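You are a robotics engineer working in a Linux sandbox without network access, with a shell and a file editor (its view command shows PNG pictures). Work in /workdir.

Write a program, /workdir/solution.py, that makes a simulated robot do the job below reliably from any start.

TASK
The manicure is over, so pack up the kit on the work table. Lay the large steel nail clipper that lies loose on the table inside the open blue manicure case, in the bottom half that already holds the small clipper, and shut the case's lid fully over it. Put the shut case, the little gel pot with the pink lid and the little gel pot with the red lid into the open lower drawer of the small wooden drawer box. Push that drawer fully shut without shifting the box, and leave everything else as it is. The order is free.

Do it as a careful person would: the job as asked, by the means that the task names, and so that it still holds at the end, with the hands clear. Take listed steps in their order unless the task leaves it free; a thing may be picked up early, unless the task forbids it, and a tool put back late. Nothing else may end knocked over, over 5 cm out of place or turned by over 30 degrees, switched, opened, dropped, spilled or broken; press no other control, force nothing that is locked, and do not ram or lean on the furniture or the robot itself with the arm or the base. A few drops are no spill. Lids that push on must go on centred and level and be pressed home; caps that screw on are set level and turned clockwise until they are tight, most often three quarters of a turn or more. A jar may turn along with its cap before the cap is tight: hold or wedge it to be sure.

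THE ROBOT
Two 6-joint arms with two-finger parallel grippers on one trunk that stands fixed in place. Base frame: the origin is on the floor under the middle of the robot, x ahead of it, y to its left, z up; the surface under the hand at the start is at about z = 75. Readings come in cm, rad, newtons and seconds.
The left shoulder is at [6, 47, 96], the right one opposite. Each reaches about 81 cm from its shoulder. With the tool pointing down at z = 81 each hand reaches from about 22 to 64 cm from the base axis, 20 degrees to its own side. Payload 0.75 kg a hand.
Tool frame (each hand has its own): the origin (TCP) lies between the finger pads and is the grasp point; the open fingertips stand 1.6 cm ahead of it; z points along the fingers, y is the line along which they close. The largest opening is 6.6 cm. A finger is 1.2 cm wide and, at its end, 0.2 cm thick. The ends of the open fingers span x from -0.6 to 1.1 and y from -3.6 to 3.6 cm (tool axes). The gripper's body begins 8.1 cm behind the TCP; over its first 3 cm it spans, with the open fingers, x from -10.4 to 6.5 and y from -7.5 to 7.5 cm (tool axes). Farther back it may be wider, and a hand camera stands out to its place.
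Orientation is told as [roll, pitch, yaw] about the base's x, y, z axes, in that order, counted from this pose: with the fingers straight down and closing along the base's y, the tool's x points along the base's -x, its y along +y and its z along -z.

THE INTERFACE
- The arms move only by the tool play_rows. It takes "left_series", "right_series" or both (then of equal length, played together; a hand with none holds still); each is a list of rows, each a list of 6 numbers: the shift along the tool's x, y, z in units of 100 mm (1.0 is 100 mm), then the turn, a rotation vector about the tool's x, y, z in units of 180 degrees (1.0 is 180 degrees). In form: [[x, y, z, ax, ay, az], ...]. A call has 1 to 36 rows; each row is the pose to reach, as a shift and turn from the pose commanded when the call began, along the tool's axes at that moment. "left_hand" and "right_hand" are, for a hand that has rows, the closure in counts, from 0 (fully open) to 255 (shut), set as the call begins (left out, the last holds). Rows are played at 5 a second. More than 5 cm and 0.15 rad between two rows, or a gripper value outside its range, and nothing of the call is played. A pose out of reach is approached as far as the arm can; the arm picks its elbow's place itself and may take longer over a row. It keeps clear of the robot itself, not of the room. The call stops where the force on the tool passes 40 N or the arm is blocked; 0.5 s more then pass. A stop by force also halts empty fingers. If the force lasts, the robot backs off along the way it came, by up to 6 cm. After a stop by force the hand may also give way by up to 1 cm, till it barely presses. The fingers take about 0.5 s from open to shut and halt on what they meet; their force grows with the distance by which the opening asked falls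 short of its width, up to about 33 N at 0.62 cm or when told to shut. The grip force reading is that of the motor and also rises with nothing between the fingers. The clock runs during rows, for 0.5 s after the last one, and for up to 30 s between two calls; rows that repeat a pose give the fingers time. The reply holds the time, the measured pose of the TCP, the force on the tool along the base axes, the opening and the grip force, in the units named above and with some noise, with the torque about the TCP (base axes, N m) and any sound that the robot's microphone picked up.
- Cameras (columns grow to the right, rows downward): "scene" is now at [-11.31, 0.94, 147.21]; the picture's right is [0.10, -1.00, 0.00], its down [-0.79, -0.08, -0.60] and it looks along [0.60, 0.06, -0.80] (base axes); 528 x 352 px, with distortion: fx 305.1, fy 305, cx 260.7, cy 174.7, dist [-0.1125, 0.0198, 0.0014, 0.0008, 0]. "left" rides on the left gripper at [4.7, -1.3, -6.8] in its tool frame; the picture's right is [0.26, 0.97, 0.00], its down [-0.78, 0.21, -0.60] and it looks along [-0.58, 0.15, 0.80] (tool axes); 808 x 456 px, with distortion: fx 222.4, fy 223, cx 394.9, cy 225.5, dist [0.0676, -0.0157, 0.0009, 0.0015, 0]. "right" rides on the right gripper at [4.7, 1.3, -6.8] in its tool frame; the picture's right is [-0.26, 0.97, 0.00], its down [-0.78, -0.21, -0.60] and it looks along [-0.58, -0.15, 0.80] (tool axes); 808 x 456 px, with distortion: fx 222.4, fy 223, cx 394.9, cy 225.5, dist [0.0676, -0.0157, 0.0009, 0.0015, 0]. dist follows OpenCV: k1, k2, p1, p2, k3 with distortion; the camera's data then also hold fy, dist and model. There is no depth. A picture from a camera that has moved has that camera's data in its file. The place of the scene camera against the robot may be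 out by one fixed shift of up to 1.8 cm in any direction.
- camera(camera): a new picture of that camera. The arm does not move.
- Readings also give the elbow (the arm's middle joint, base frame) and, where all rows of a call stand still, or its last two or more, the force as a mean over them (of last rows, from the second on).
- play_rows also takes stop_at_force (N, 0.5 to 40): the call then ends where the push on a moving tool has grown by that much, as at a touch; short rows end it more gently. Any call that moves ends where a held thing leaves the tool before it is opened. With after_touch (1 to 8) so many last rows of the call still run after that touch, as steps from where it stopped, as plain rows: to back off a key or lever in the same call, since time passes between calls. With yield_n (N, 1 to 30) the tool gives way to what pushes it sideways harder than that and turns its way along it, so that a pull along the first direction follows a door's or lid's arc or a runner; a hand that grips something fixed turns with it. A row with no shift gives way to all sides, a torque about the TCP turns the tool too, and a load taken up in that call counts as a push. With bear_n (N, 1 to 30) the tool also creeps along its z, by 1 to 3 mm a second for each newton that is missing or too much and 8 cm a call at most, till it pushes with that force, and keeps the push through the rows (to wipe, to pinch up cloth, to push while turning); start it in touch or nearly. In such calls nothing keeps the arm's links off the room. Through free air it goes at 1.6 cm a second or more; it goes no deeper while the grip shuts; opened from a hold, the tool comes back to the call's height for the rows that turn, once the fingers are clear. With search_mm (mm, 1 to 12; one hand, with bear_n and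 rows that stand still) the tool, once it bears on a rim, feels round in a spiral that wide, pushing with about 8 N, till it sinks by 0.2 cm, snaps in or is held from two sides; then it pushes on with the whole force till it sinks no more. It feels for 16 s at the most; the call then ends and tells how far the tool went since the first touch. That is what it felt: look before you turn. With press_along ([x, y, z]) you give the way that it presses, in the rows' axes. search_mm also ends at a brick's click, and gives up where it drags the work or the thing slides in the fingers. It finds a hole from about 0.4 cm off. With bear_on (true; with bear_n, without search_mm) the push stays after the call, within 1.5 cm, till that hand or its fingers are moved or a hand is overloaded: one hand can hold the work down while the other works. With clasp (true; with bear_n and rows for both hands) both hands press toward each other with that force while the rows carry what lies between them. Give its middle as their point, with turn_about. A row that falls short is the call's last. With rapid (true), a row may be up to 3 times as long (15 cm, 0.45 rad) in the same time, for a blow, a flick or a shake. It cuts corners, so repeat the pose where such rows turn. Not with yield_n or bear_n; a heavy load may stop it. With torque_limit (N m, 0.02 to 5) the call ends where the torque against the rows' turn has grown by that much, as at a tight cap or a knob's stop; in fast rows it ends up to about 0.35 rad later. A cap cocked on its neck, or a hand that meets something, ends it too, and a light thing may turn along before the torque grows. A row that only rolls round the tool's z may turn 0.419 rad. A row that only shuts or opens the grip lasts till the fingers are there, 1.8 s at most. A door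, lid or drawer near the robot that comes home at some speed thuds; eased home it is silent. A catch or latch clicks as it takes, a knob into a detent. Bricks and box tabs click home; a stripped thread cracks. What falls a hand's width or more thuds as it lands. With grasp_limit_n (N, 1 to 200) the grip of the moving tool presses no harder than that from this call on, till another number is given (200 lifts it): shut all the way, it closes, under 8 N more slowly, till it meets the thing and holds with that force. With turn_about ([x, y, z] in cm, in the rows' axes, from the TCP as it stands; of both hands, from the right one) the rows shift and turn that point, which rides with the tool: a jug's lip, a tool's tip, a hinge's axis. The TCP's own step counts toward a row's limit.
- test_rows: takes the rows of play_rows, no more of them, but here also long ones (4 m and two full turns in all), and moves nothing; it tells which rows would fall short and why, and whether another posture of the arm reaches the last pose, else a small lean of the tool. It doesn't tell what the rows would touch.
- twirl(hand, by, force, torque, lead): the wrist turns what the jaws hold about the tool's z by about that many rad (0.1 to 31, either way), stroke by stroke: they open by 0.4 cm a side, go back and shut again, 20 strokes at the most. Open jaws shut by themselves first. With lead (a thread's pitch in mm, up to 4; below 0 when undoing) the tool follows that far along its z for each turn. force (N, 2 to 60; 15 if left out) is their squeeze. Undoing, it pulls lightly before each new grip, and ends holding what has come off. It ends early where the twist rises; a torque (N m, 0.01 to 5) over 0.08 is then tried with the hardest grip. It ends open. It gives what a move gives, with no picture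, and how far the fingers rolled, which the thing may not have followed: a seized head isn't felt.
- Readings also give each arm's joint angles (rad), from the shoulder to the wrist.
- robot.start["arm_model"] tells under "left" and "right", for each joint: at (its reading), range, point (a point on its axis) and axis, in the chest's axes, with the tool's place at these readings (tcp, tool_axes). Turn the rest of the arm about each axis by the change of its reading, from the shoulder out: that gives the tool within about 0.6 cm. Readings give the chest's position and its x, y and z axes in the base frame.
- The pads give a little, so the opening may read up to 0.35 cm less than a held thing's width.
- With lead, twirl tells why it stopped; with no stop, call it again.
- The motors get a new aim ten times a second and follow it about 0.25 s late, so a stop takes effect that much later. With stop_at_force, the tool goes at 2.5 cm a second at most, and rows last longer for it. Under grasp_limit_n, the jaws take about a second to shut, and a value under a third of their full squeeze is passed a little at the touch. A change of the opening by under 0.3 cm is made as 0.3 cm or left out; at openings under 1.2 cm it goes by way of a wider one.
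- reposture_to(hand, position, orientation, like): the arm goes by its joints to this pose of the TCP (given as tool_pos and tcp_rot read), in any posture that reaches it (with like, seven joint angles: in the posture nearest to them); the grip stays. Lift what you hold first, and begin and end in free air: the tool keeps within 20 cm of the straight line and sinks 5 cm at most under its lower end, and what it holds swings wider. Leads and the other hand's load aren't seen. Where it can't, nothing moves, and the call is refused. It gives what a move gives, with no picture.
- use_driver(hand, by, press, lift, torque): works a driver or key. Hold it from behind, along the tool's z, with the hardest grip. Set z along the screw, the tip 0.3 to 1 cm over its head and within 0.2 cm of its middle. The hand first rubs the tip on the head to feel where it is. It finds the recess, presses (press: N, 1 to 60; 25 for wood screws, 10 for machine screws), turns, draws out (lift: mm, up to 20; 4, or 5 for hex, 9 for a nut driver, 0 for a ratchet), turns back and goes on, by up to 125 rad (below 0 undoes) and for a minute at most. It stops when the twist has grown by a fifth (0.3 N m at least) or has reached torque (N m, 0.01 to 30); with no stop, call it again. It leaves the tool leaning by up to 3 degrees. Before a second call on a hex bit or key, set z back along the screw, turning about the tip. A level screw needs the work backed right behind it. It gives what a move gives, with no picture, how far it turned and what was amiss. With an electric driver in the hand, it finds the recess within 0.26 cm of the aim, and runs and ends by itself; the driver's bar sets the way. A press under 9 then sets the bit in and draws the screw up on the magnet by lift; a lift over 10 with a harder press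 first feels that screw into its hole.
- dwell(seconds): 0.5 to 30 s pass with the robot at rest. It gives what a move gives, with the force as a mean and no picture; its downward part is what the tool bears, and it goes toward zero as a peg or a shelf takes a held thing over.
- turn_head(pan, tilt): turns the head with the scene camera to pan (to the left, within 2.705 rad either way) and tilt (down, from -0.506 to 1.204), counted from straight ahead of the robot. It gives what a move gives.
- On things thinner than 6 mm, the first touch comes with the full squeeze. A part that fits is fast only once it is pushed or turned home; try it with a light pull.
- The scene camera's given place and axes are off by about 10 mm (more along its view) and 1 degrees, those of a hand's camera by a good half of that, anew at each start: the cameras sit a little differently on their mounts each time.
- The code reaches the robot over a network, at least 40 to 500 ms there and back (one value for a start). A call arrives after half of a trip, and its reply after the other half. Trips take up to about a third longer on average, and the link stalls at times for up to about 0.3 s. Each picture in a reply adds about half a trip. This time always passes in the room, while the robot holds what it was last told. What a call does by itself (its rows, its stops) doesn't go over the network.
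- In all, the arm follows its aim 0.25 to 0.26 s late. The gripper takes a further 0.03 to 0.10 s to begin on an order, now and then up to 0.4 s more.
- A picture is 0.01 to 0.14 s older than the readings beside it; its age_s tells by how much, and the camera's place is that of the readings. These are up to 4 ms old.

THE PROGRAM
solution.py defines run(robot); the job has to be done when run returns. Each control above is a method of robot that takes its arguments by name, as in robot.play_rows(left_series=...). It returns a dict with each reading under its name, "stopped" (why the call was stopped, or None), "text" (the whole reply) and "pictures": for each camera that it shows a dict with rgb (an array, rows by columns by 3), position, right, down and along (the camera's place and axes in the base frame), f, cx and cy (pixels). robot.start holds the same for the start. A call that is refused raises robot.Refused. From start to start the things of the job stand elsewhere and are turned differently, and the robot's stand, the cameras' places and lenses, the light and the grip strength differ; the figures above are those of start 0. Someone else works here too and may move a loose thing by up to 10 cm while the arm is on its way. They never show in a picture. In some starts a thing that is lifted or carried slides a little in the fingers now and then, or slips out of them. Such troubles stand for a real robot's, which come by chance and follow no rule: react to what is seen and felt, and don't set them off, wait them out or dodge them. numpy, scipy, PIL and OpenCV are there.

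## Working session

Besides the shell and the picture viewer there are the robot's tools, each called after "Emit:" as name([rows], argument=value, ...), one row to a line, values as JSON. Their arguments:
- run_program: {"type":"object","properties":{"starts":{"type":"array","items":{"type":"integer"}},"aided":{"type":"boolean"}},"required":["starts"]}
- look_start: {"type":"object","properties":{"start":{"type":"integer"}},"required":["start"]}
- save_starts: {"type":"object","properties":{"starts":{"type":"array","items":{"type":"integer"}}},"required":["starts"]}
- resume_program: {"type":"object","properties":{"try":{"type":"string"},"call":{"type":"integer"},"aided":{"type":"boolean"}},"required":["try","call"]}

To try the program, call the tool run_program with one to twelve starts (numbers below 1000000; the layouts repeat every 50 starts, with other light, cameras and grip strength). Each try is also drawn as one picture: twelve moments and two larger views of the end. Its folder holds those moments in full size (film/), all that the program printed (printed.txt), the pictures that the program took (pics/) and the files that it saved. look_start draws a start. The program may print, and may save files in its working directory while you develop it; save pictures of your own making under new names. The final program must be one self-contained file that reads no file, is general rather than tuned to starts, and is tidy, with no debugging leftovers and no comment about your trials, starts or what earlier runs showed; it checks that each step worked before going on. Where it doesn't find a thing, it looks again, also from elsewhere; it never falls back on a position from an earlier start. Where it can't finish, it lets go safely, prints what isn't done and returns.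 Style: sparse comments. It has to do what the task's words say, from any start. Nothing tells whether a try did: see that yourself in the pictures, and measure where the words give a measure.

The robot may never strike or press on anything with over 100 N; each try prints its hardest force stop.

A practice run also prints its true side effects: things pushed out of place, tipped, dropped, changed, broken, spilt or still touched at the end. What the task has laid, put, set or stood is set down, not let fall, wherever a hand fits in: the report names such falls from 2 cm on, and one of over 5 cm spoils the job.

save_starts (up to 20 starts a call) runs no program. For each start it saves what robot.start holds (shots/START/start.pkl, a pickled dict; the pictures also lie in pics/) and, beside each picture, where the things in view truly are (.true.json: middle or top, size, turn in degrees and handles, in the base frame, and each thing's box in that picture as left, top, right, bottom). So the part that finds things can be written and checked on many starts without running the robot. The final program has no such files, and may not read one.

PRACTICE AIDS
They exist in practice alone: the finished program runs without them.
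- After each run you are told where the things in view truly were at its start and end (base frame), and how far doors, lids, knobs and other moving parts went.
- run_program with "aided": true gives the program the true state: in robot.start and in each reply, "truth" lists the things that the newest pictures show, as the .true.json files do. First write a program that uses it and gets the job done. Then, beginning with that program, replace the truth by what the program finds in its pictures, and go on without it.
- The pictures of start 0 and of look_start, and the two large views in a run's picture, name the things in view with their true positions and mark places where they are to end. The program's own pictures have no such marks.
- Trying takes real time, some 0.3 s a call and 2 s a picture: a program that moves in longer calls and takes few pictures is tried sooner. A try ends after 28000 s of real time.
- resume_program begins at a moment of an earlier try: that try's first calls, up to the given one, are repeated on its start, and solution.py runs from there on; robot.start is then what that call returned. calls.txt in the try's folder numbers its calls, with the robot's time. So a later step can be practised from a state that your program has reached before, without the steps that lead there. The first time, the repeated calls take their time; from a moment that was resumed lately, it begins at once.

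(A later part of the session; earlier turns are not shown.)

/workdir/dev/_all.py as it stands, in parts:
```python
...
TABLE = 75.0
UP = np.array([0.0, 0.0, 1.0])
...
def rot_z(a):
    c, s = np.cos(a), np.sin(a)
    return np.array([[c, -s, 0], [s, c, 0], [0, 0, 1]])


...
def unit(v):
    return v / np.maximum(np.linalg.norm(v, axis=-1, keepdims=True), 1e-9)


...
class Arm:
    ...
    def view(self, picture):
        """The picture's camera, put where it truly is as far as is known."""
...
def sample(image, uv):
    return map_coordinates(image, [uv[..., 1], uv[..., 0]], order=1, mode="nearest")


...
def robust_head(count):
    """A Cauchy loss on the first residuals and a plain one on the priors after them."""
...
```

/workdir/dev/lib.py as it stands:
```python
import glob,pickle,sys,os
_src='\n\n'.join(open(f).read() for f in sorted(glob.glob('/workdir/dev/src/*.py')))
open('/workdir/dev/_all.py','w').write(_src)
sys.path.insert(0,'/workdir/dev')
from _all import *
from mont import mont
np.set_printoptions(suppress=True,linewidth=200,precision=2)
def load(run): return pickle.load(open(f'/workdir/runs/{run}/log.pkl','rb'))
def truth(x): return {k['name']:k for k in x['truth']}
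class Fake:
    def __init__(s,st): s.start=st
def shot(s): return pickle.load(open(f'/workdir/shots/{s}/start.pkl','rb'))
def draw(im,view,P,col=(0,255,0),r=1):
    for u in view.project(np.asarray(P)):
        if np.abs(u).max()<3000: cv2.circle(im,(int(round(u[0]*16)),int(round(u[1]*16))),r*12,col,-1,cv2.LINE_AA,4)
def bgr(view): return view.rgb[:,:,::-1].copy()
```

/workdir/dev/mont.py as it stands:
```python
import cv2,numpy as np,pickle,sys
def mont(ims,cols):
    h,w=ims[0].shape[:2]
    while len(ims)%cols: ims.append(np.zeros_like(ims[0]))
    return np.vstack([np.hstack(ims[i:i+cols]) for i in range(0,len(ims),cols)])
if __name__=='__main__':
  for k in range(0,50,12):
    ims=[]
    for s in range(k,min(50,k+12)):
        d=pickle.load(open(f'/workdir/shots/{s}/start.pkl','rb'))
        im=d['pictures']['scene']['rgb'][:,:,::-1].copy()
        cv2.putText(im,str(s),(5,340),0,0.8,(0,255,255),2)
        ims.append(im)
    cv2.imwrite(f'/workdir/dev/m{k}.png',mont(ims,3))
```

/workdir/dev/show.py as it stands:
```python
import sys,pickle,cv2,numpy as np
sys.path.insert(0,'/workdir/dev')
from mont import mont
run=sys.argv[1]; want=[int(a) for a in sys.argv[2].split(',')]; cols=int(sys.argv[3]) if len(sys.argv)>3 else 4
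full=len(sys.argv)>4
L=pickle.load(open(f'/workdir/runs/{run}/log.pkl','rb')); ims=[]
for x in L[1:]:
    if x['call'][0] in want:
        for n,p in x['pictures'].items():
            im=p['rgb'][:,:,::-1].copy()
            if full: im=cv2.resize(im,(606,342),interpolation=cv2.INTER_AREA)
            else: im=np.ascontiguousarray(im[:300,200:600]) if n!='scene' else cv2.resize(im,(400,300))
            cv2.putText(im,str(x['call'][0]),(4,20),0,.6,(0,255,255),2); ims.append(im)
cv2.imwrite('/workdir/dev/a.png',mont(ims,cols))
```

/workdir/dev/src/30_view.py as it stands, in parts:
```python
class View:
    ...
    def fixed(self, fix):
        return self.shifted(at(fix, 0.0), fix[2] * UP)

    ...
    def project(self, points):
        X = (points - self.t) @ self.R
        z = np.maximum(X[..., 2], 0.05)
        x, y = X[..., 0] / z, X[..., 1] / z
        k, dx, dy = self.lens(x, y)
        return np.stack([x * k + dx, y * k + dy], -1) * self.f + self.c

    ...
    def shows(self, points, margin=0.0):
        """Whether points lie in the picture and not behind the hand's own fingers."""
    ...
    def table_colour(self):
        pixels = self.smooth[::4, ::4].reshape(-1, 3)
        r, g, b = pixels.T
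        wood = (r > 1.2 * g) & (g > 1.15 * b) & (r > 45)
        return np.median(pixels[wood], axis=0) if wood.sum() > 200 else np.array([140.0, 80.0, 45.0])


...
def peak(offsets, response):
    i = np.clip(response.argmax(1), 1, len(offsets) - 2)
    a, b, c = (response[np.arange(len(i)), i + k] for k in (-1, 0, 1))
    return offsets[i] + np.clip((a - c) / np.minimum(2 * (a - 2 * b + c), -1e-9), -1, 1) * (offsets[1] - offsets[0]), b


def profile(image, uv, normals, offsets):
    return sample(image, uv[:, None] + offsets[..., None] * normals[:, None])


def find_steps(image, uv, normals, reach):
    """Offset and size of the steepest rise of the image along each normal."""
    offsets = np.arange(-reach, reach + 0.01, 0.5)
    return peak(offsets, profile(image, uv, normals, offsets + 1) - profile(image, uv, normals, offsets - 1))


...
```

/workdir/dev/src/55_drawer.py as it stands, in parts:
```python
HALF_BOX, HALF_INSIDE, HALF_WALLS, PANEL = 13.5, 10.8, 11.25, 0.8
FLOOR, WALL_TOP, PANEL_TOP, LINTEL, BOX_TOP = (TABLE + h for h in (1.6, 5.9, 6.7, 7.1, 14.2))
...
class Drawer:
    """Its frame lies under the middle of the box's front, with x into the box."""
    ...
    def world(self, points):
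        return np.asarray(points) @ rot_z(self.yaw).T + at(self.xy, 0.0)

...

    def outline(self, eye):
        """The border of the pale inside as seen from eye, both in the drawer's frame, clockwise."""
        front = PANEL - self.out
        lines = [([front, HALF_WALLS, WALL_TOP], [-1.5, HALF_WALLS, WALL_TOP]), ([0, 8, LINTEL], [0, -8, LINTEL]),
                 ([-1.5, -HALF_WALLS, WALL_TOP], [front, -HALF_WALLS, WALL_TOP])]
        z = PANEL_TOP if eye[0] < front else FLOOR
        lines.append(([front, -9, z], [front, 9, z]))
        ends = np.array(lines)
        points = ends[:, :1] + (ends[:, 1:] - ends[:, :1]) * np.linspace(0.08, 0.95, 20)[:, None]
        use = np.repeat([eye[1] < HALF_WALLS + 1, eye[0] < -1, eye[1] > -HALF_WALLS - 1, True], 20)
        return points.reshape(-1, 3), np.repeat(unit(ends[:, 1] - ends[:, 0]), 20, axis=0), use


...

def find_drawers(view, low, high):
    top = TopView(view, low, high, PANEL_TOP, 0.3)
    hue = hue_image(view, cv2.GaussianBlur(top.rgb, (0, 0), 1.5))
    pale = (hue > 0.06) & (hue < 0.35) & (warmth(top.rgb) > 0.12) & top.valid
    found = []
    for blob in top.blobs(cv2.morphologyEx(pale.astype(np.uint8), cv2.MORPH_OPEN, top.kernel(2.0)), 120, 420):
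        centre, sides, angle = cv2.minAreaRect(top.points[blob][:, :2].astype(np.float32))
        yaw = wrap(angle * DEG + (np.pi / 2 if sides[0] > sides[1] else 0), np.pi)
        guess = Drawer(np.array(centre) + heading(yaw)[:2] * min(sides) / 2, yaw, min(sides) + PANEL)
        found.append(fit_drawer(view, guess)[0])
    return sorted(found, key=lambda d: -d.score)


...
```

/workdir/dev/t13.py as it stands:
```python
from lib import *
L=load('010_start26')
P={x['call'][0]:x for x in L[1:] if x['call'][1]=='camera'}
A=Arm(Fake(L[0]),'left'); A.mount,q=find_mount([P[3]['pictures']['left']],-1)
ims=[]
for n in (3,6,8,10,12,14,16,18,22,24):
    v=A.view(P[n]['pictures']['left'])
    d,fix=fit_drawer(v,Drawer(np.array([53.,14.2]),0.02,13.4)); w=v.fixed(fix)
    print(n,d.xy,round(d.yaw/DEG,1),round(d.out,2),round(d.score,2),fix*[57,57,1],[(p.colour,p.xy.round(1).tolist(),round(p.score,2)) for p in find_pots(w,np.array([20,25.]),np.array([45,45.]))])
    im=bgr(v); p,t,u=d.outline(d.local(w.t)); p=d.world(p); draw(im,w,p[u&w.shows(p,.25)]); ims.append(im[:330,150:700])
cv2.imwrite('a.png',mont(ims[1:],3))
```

View /workdir/dev/a.png

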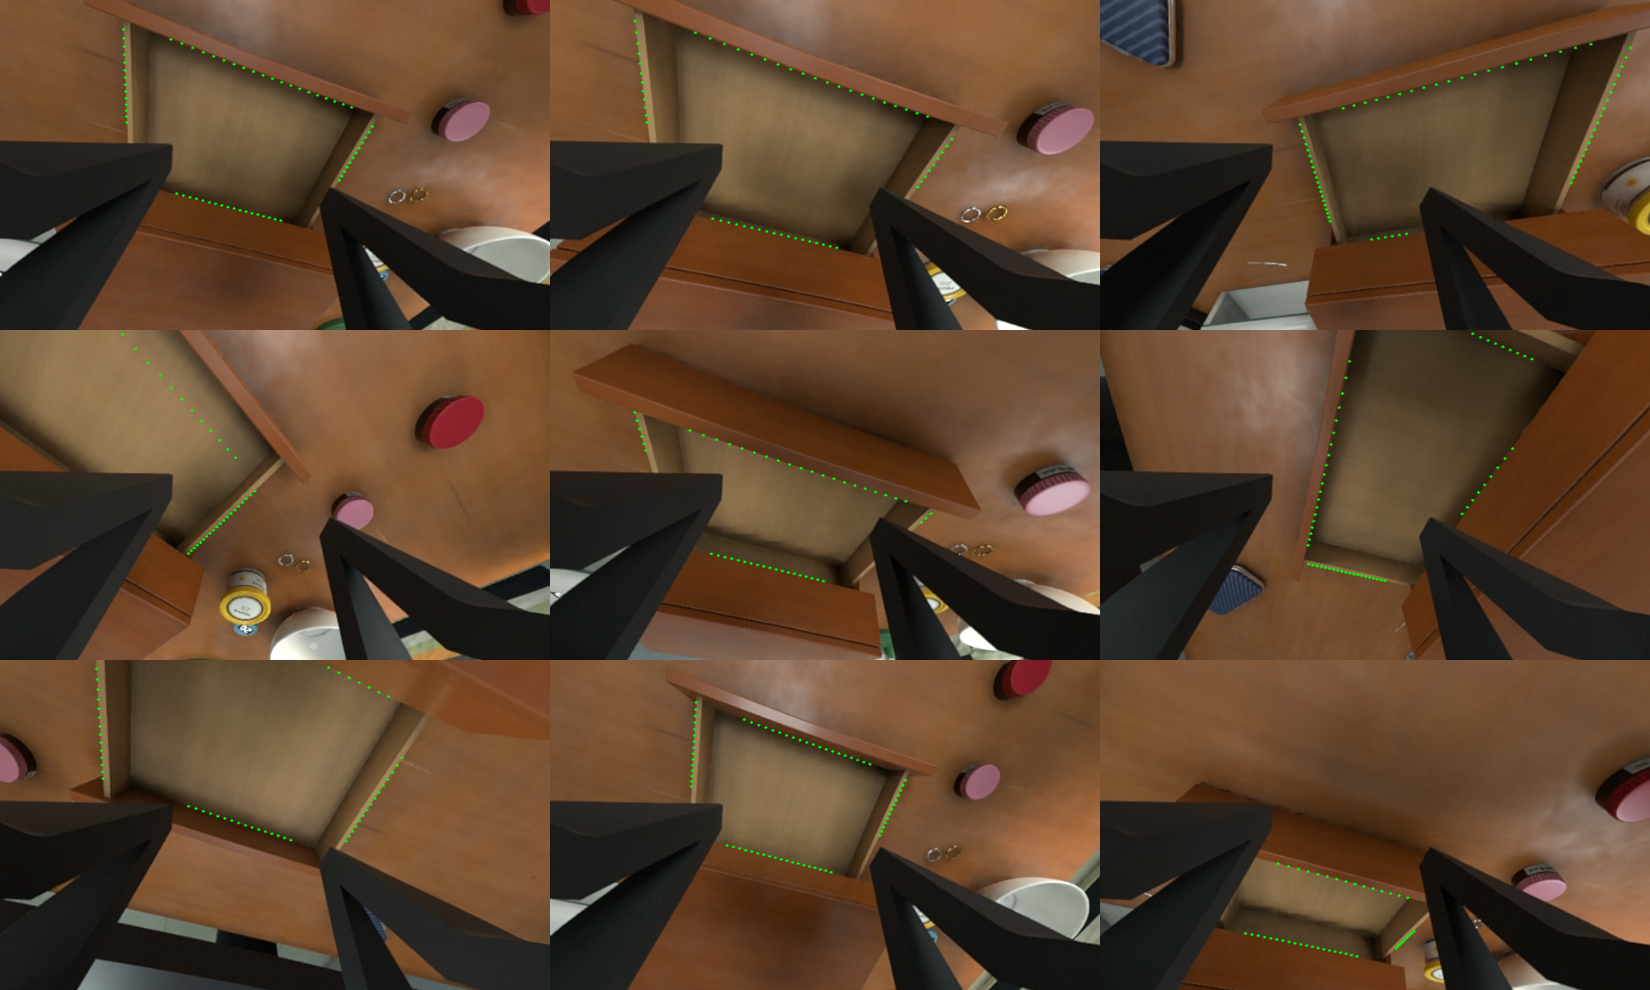

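```bash
cd /workdir/dev; python3 - <<'E'
s=open('src/55_drawer.py').read()
a=s.index('    def outline(self, eye):'); b=s.index('def find_drawers')
new='''    def blocks(self):
        """Low and high corners of the box, the panel, the two side walls and the floor."""
        f = -self.out
        return np.array([[[0, -HALF_BOX, LINTEL], [19, HALF_BOX, BOX_TOP]],
                         [[f, -HALF_BOX, TABLE + 0.6], [f + PANEL, HALF_BOX, PANEL_TOP]],
                         [[f + PANEL, HALF_INSIDE, FLOOR], [3.4, HALF_WALLS, WALL_TOP]],
                         [[f + PANEL, -HALF_WALLS, FLOOR], [3.4, -HALF_INSIDE, WALL_TOP]],
                         [[f + PANEL, -HALF_WALLS, FLOOR - 0.4], [3.4, HALF_WALLS, FLOOR]]])

    def edges(self):
        """Points on its edges and their directions; the pale inside lies right of the first five."""
        f, i, w, b = -self.out, PANEL - self.out, HALF_WALLS, HALF_BOX
        ends = [([i, w, WALL_TOP], [0, w, WALL_TOP]), ([0, -w, WALL_TOP], [i, -w, WALL_TOP]), ([0, 9, LINTEL], [0, -9, LINTEL]),
                ([i, -10, PANEL_TOP], [i, 10, PANEL_TOP]), ([i, -10, FLOOR], [i, 10, FLOOR]),
                ([f, -b, PANEL_TOP], [f, b, PANEL_TOP]), ([0, -b, BOX_TOP], [0, b, BOX_TOP])]
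        for side in (1, -1):
            ends += [([i, side * HALF_INSIDE, z], [0, side * HALF_INSIDE, z]) for z in (WALL_TOP, FLOOR)]
            ends += [([f, side * b, TABLE + 1], [f, side * b, PANEL_TOP]), ([0, side * b, LINTEL], [0, side * b, BOX_TOP])]
        ends = np.array(ends, float)
        points = ends[:, :1] + (ends[:, 1:] - ends[:, :1]) * np.linspace(0.05, 0.95, 16)[:, None]
        return points.reshape(-1, 3), np.repeat(unit(ends[:, 1] - ends[:, 0]), 16, axis=0)

    def pale_border(self, eye):
        x, y, _ = self.local(eye)
        ahead = x < PANEL - self.out
        return np.repeat([y < HALF_WALLS + 1, y > -HALF_WALLS - 1, x < -1, ahead, not ahead] + [False] * 10, 16)


def behind_blocks(points, eye, blocks):
    """Which points the blocks hide from eye."""
    way = (eye - points)[:, None] + 1e-9
    near, far = np.sort([(blocks[:, 0] + 0.04 - points[:, None]) / way, (blocks[:, 1] - 0.04 - points[:, None]) / way], axis=0)
    return (np.maximum(near.max(-1), 0) < np.minimum(far.min(-1), 1)).any(1)


def hue_image(view, rgb=None):
    """Zero for the table's wood, above it toward yellow and below it toward red and pink."""
    def hue(c):
        return (c[..., 1] - c[..., 2]) / np.maximum(c[..., 0] - c[..., 2], 6)
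    return hue(view.smooth if rgb is None else rgb) - hue(view.table_colour())


def fit_drawer(view, guess):
    """Refine the drawer: roughly by the border of its pale inside, then by all of its edges."""
    pale = np.clip(hue_image(view), -0.12, 0.2) * 3
    light = np.log(view.smooth[..., 1] + 8)
    start = np.r_[guess.xy, guess.yaw, guess.out, 0, 0, 0]
    spread = np.r_[5, 5, 0.3, 1.0, view.spread]
    x = start.copy()
    for reach, rough in ((2.0, True), (1.0, True), (0.6, True), (0.45, False), (0.3, False), (0.2, False)):
        drawer, seen = Drawer(x[:2], *x[2:4]), view.fixed(x[4:])
        local, tangents = drawer.edges()
        use = seen.shows(drawer.world(local), 0.25) & ~behind_blocks(local, drawer.local(seen.t), drawer.blocks())
        if rough:
            use &= drawer.pale_border(seen.t)
        if use.sum() < 16:
            return replace(guess, score=0.0), np.zeros(3)
        points = drawer.world(local[use])
        uv, normals = seen.normals(points, tangents[use] @ rot_z(drawer.yaw).T)
        scale = seen.scale(points)
        offset, size = find_steps(pale if rough else light, uv, -normals, np.ceil(reach * np.median(scale)), rough)
        found, weight = uv - offset[:, None] * normals, np.clip((size - 0.03) / 0.08, 0, 1)
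        noise = (0.5 + 0.08 * scale) if rough else (0.3 + 0.03 * scale)

        def misfit(x):
            trial = Drawer(x[:2], *x[2:4])
            gap = ((view.fixed(x[4:]).project(trial.world(trial.edges()[0][use])) - found) * normals).sum(1)
            return np.r_[gap * weight / noise, (8 if rough else 3) * (x - start) / spread]

        result = least_squares(misfit, x, x_scale=spread, max_nfev=12, loss=robust_head(use.sum()))
        x = result.x
    good = weight * (np.abs(result.fun[:use.sum()]) < 1.8)
    return Drawer(x[:2], *x[2:4], score=good.sum() / (use.sum() + 20)), x[4:]


'''
open('src/55_drawer.py','w').write(s[:a]+new+s[b:])
s=open('src/30_view.py').read()
s=s.replace('''def find_steps(image, uv, normals, reach):
    """Offset and size of the steepest rise of the image along each normal."""
    offsets = np.arange(-reach, reach + 0.01, 0.5)
    return peak(offsets, profile(image, uv, normals, offsets + 1) - profile(image, uv, normals, offsets - 1))''','''def find_steps(image, uv, normals, reach, rising=True):
    """Offset and size of the steepest step of the image along each normal."""
    offsets = np.arange(-reach, reach + 0.01, 0.5)
    rise = profile(image, uv, normals, offsets + 1) - profile(image, uv, normals, offsets - 1)
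    return peak(offsets, rise if rising else np.abs(rise))''')
open('src/30_view.py','w').write(s)
E
sed -i 's/p,t,u=d.outline(d.local(w.t)); p=d.world(p);/p,t=d.edges(); u=~behind_blocks(p,d.local(w.t),d.blocks()); p=d.world(p);/; s/,\[(p.colour.*$/)/' t13.py; python3 t13.py
```

```text
3 [53.  14.2] 1.1 13.4 0.0 [0. 0. 0.]
6 [51.62 15.07] -0.8 14.01 0.7 [-0.97 -0.9   0.56]
8 [51.49 15.11] -0.8 13.96 0.63 [-0.83 -0.63  0.47]
10 [51.74 15.11] -1.0 14.07 0.7 [-1.1  -0.89  0.38]
12 [52.44 14.69] -1.3 13.11 0.31 [-0.5   0.36 -0.01]
14 [51.74 15.06] -0.9 14.11 0.67 [-0.86 -0.75  0.49]
16 [51.89 13.81] -0.7 14.05 0.33 [-1.58 -0.99  0.47]
18 [51.77 15.11] -1.0 13.94 0.77 [-0.66  0.22  0.5 ]
22 [51.57 15.05] -1.0 14.02 0.75 [-0.86 -1.02  0.53]
24 [51.7  14.73] -0.5 13.98 0.7 [-1.26 -1.15  0.24]
```

View /workdir/dev/a.png

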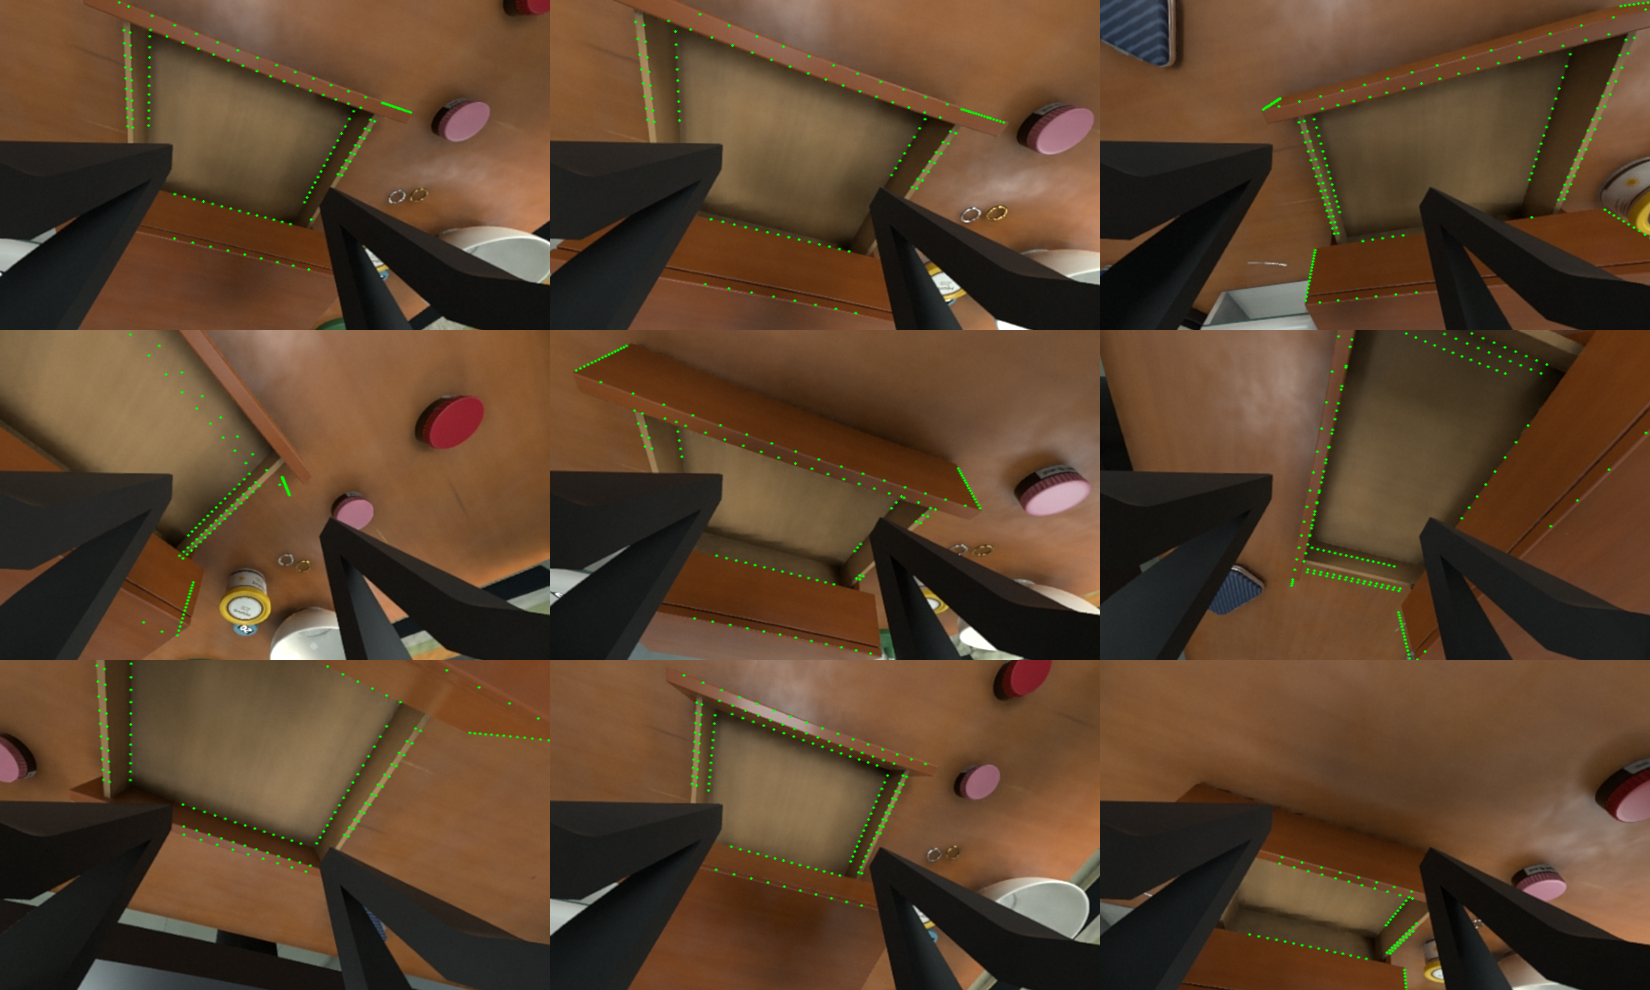

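```bash
cd /workdir/dev; python3 - <<'E'
s=open('src/55_drawer.py').read()
s=s.replace('''    start = np.r_[guess.xy, guess.yaw, guess.out, 0, 0, 0]
''','''    start = np.r_[shifted_onto_pale(view, guess, pale, radius), guess.yaw, guess.out, 0, 0, 0]
''').replace('((2.0, True), (1.0, True), (0.6, True), (0.45','((1.0, True), (0.6, True), (0.45')
s=s.replace('''def fit_drawer(view, guess):''','''def shifted_onto_pale(view, drawer, pale, radius):
    """The place within radius at which the drawer's border best encloses pale wood."""
    local, tangents = drawer.edges()
    use = drawer.pale_border(view.t) & view.shows(drawer.world(local), 0.3)
    shifts = np.mgrid[-radius:radius + 0.01:0.4, -radius:radius + 0.01:0.4, 0:1].reshape(3, -1).T
    inner, outer = (view.project(drawer.world(local[use] + k * np.cross(tangents[use], UP)) + shifts[:, None]) for k in (0.6, -0.4))
    contrast = np.clip(sample(pale, inner) - sample(pale, outer), -0.2, 0.3).sum(1) - 0.02 * (shifts ** 2).sum(1)
    return drawer.xy + shifts[contrast.argmax(), :2]


def fit_drawer(view, guess, radius=2.4):''')
open('src/55_drawer.py','w').write(s)
E
sed -i 's/0.02,13.4))/0.02,13.4),4)/' t13.py; python3 t13.py; grep -n camera ../runs/009_start26/out.txt | cut -d' ' -f1 | cut -d: -f2 | tr '\n' ' '; python3 show.py 009_start26 27,29,32,35,41,43,47,50,53,55,57,58,59,60,61,62,63,64,65,66,67,68,69,70,84,85 5
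```

```text
3 [53.  14.2] 1.1 13.4 0.0 [0. 0. 0.]
6 [51.62 15.11] -0.9 14.0 0.74 [-0.87 -0.95  0.54]
8 [51.51 15.13] -0.8 13.96 0.62 [-0.77 -0.68  0.47]
10 [51.74 15.11] -1.0 14.07 0.7 [-1.1  -0.89  0.38]
12 [50.56 14.52] -1.5 13.39 0.75 [-1.48 -0.01  0.16]
14 [51.74 15.05] -0.9 14.11 0.68 [-0.89 -0.75  0.49]
16 [51.4  15.66] -1.1 13.68 0.73 [-0.77 -0.38  0.15]
18 [51.77 15.11] -1.0 13.95 0.77 [-0.65  0.22  0.5 ]
22 [51.57 15.06] -1.0 14.02 0.75 [-0.83 -1.01  0.53]
24 [51.68 14.72] -0.5 13.96 0.69 [-1.26 -1.13  0.25]
3 4 6 8 11 13 15 16 18 20 22 25 27 30 33 39 41 43 46 51 54 56 61 63 65 67 69 71 73 75 77 79 81 84 
```

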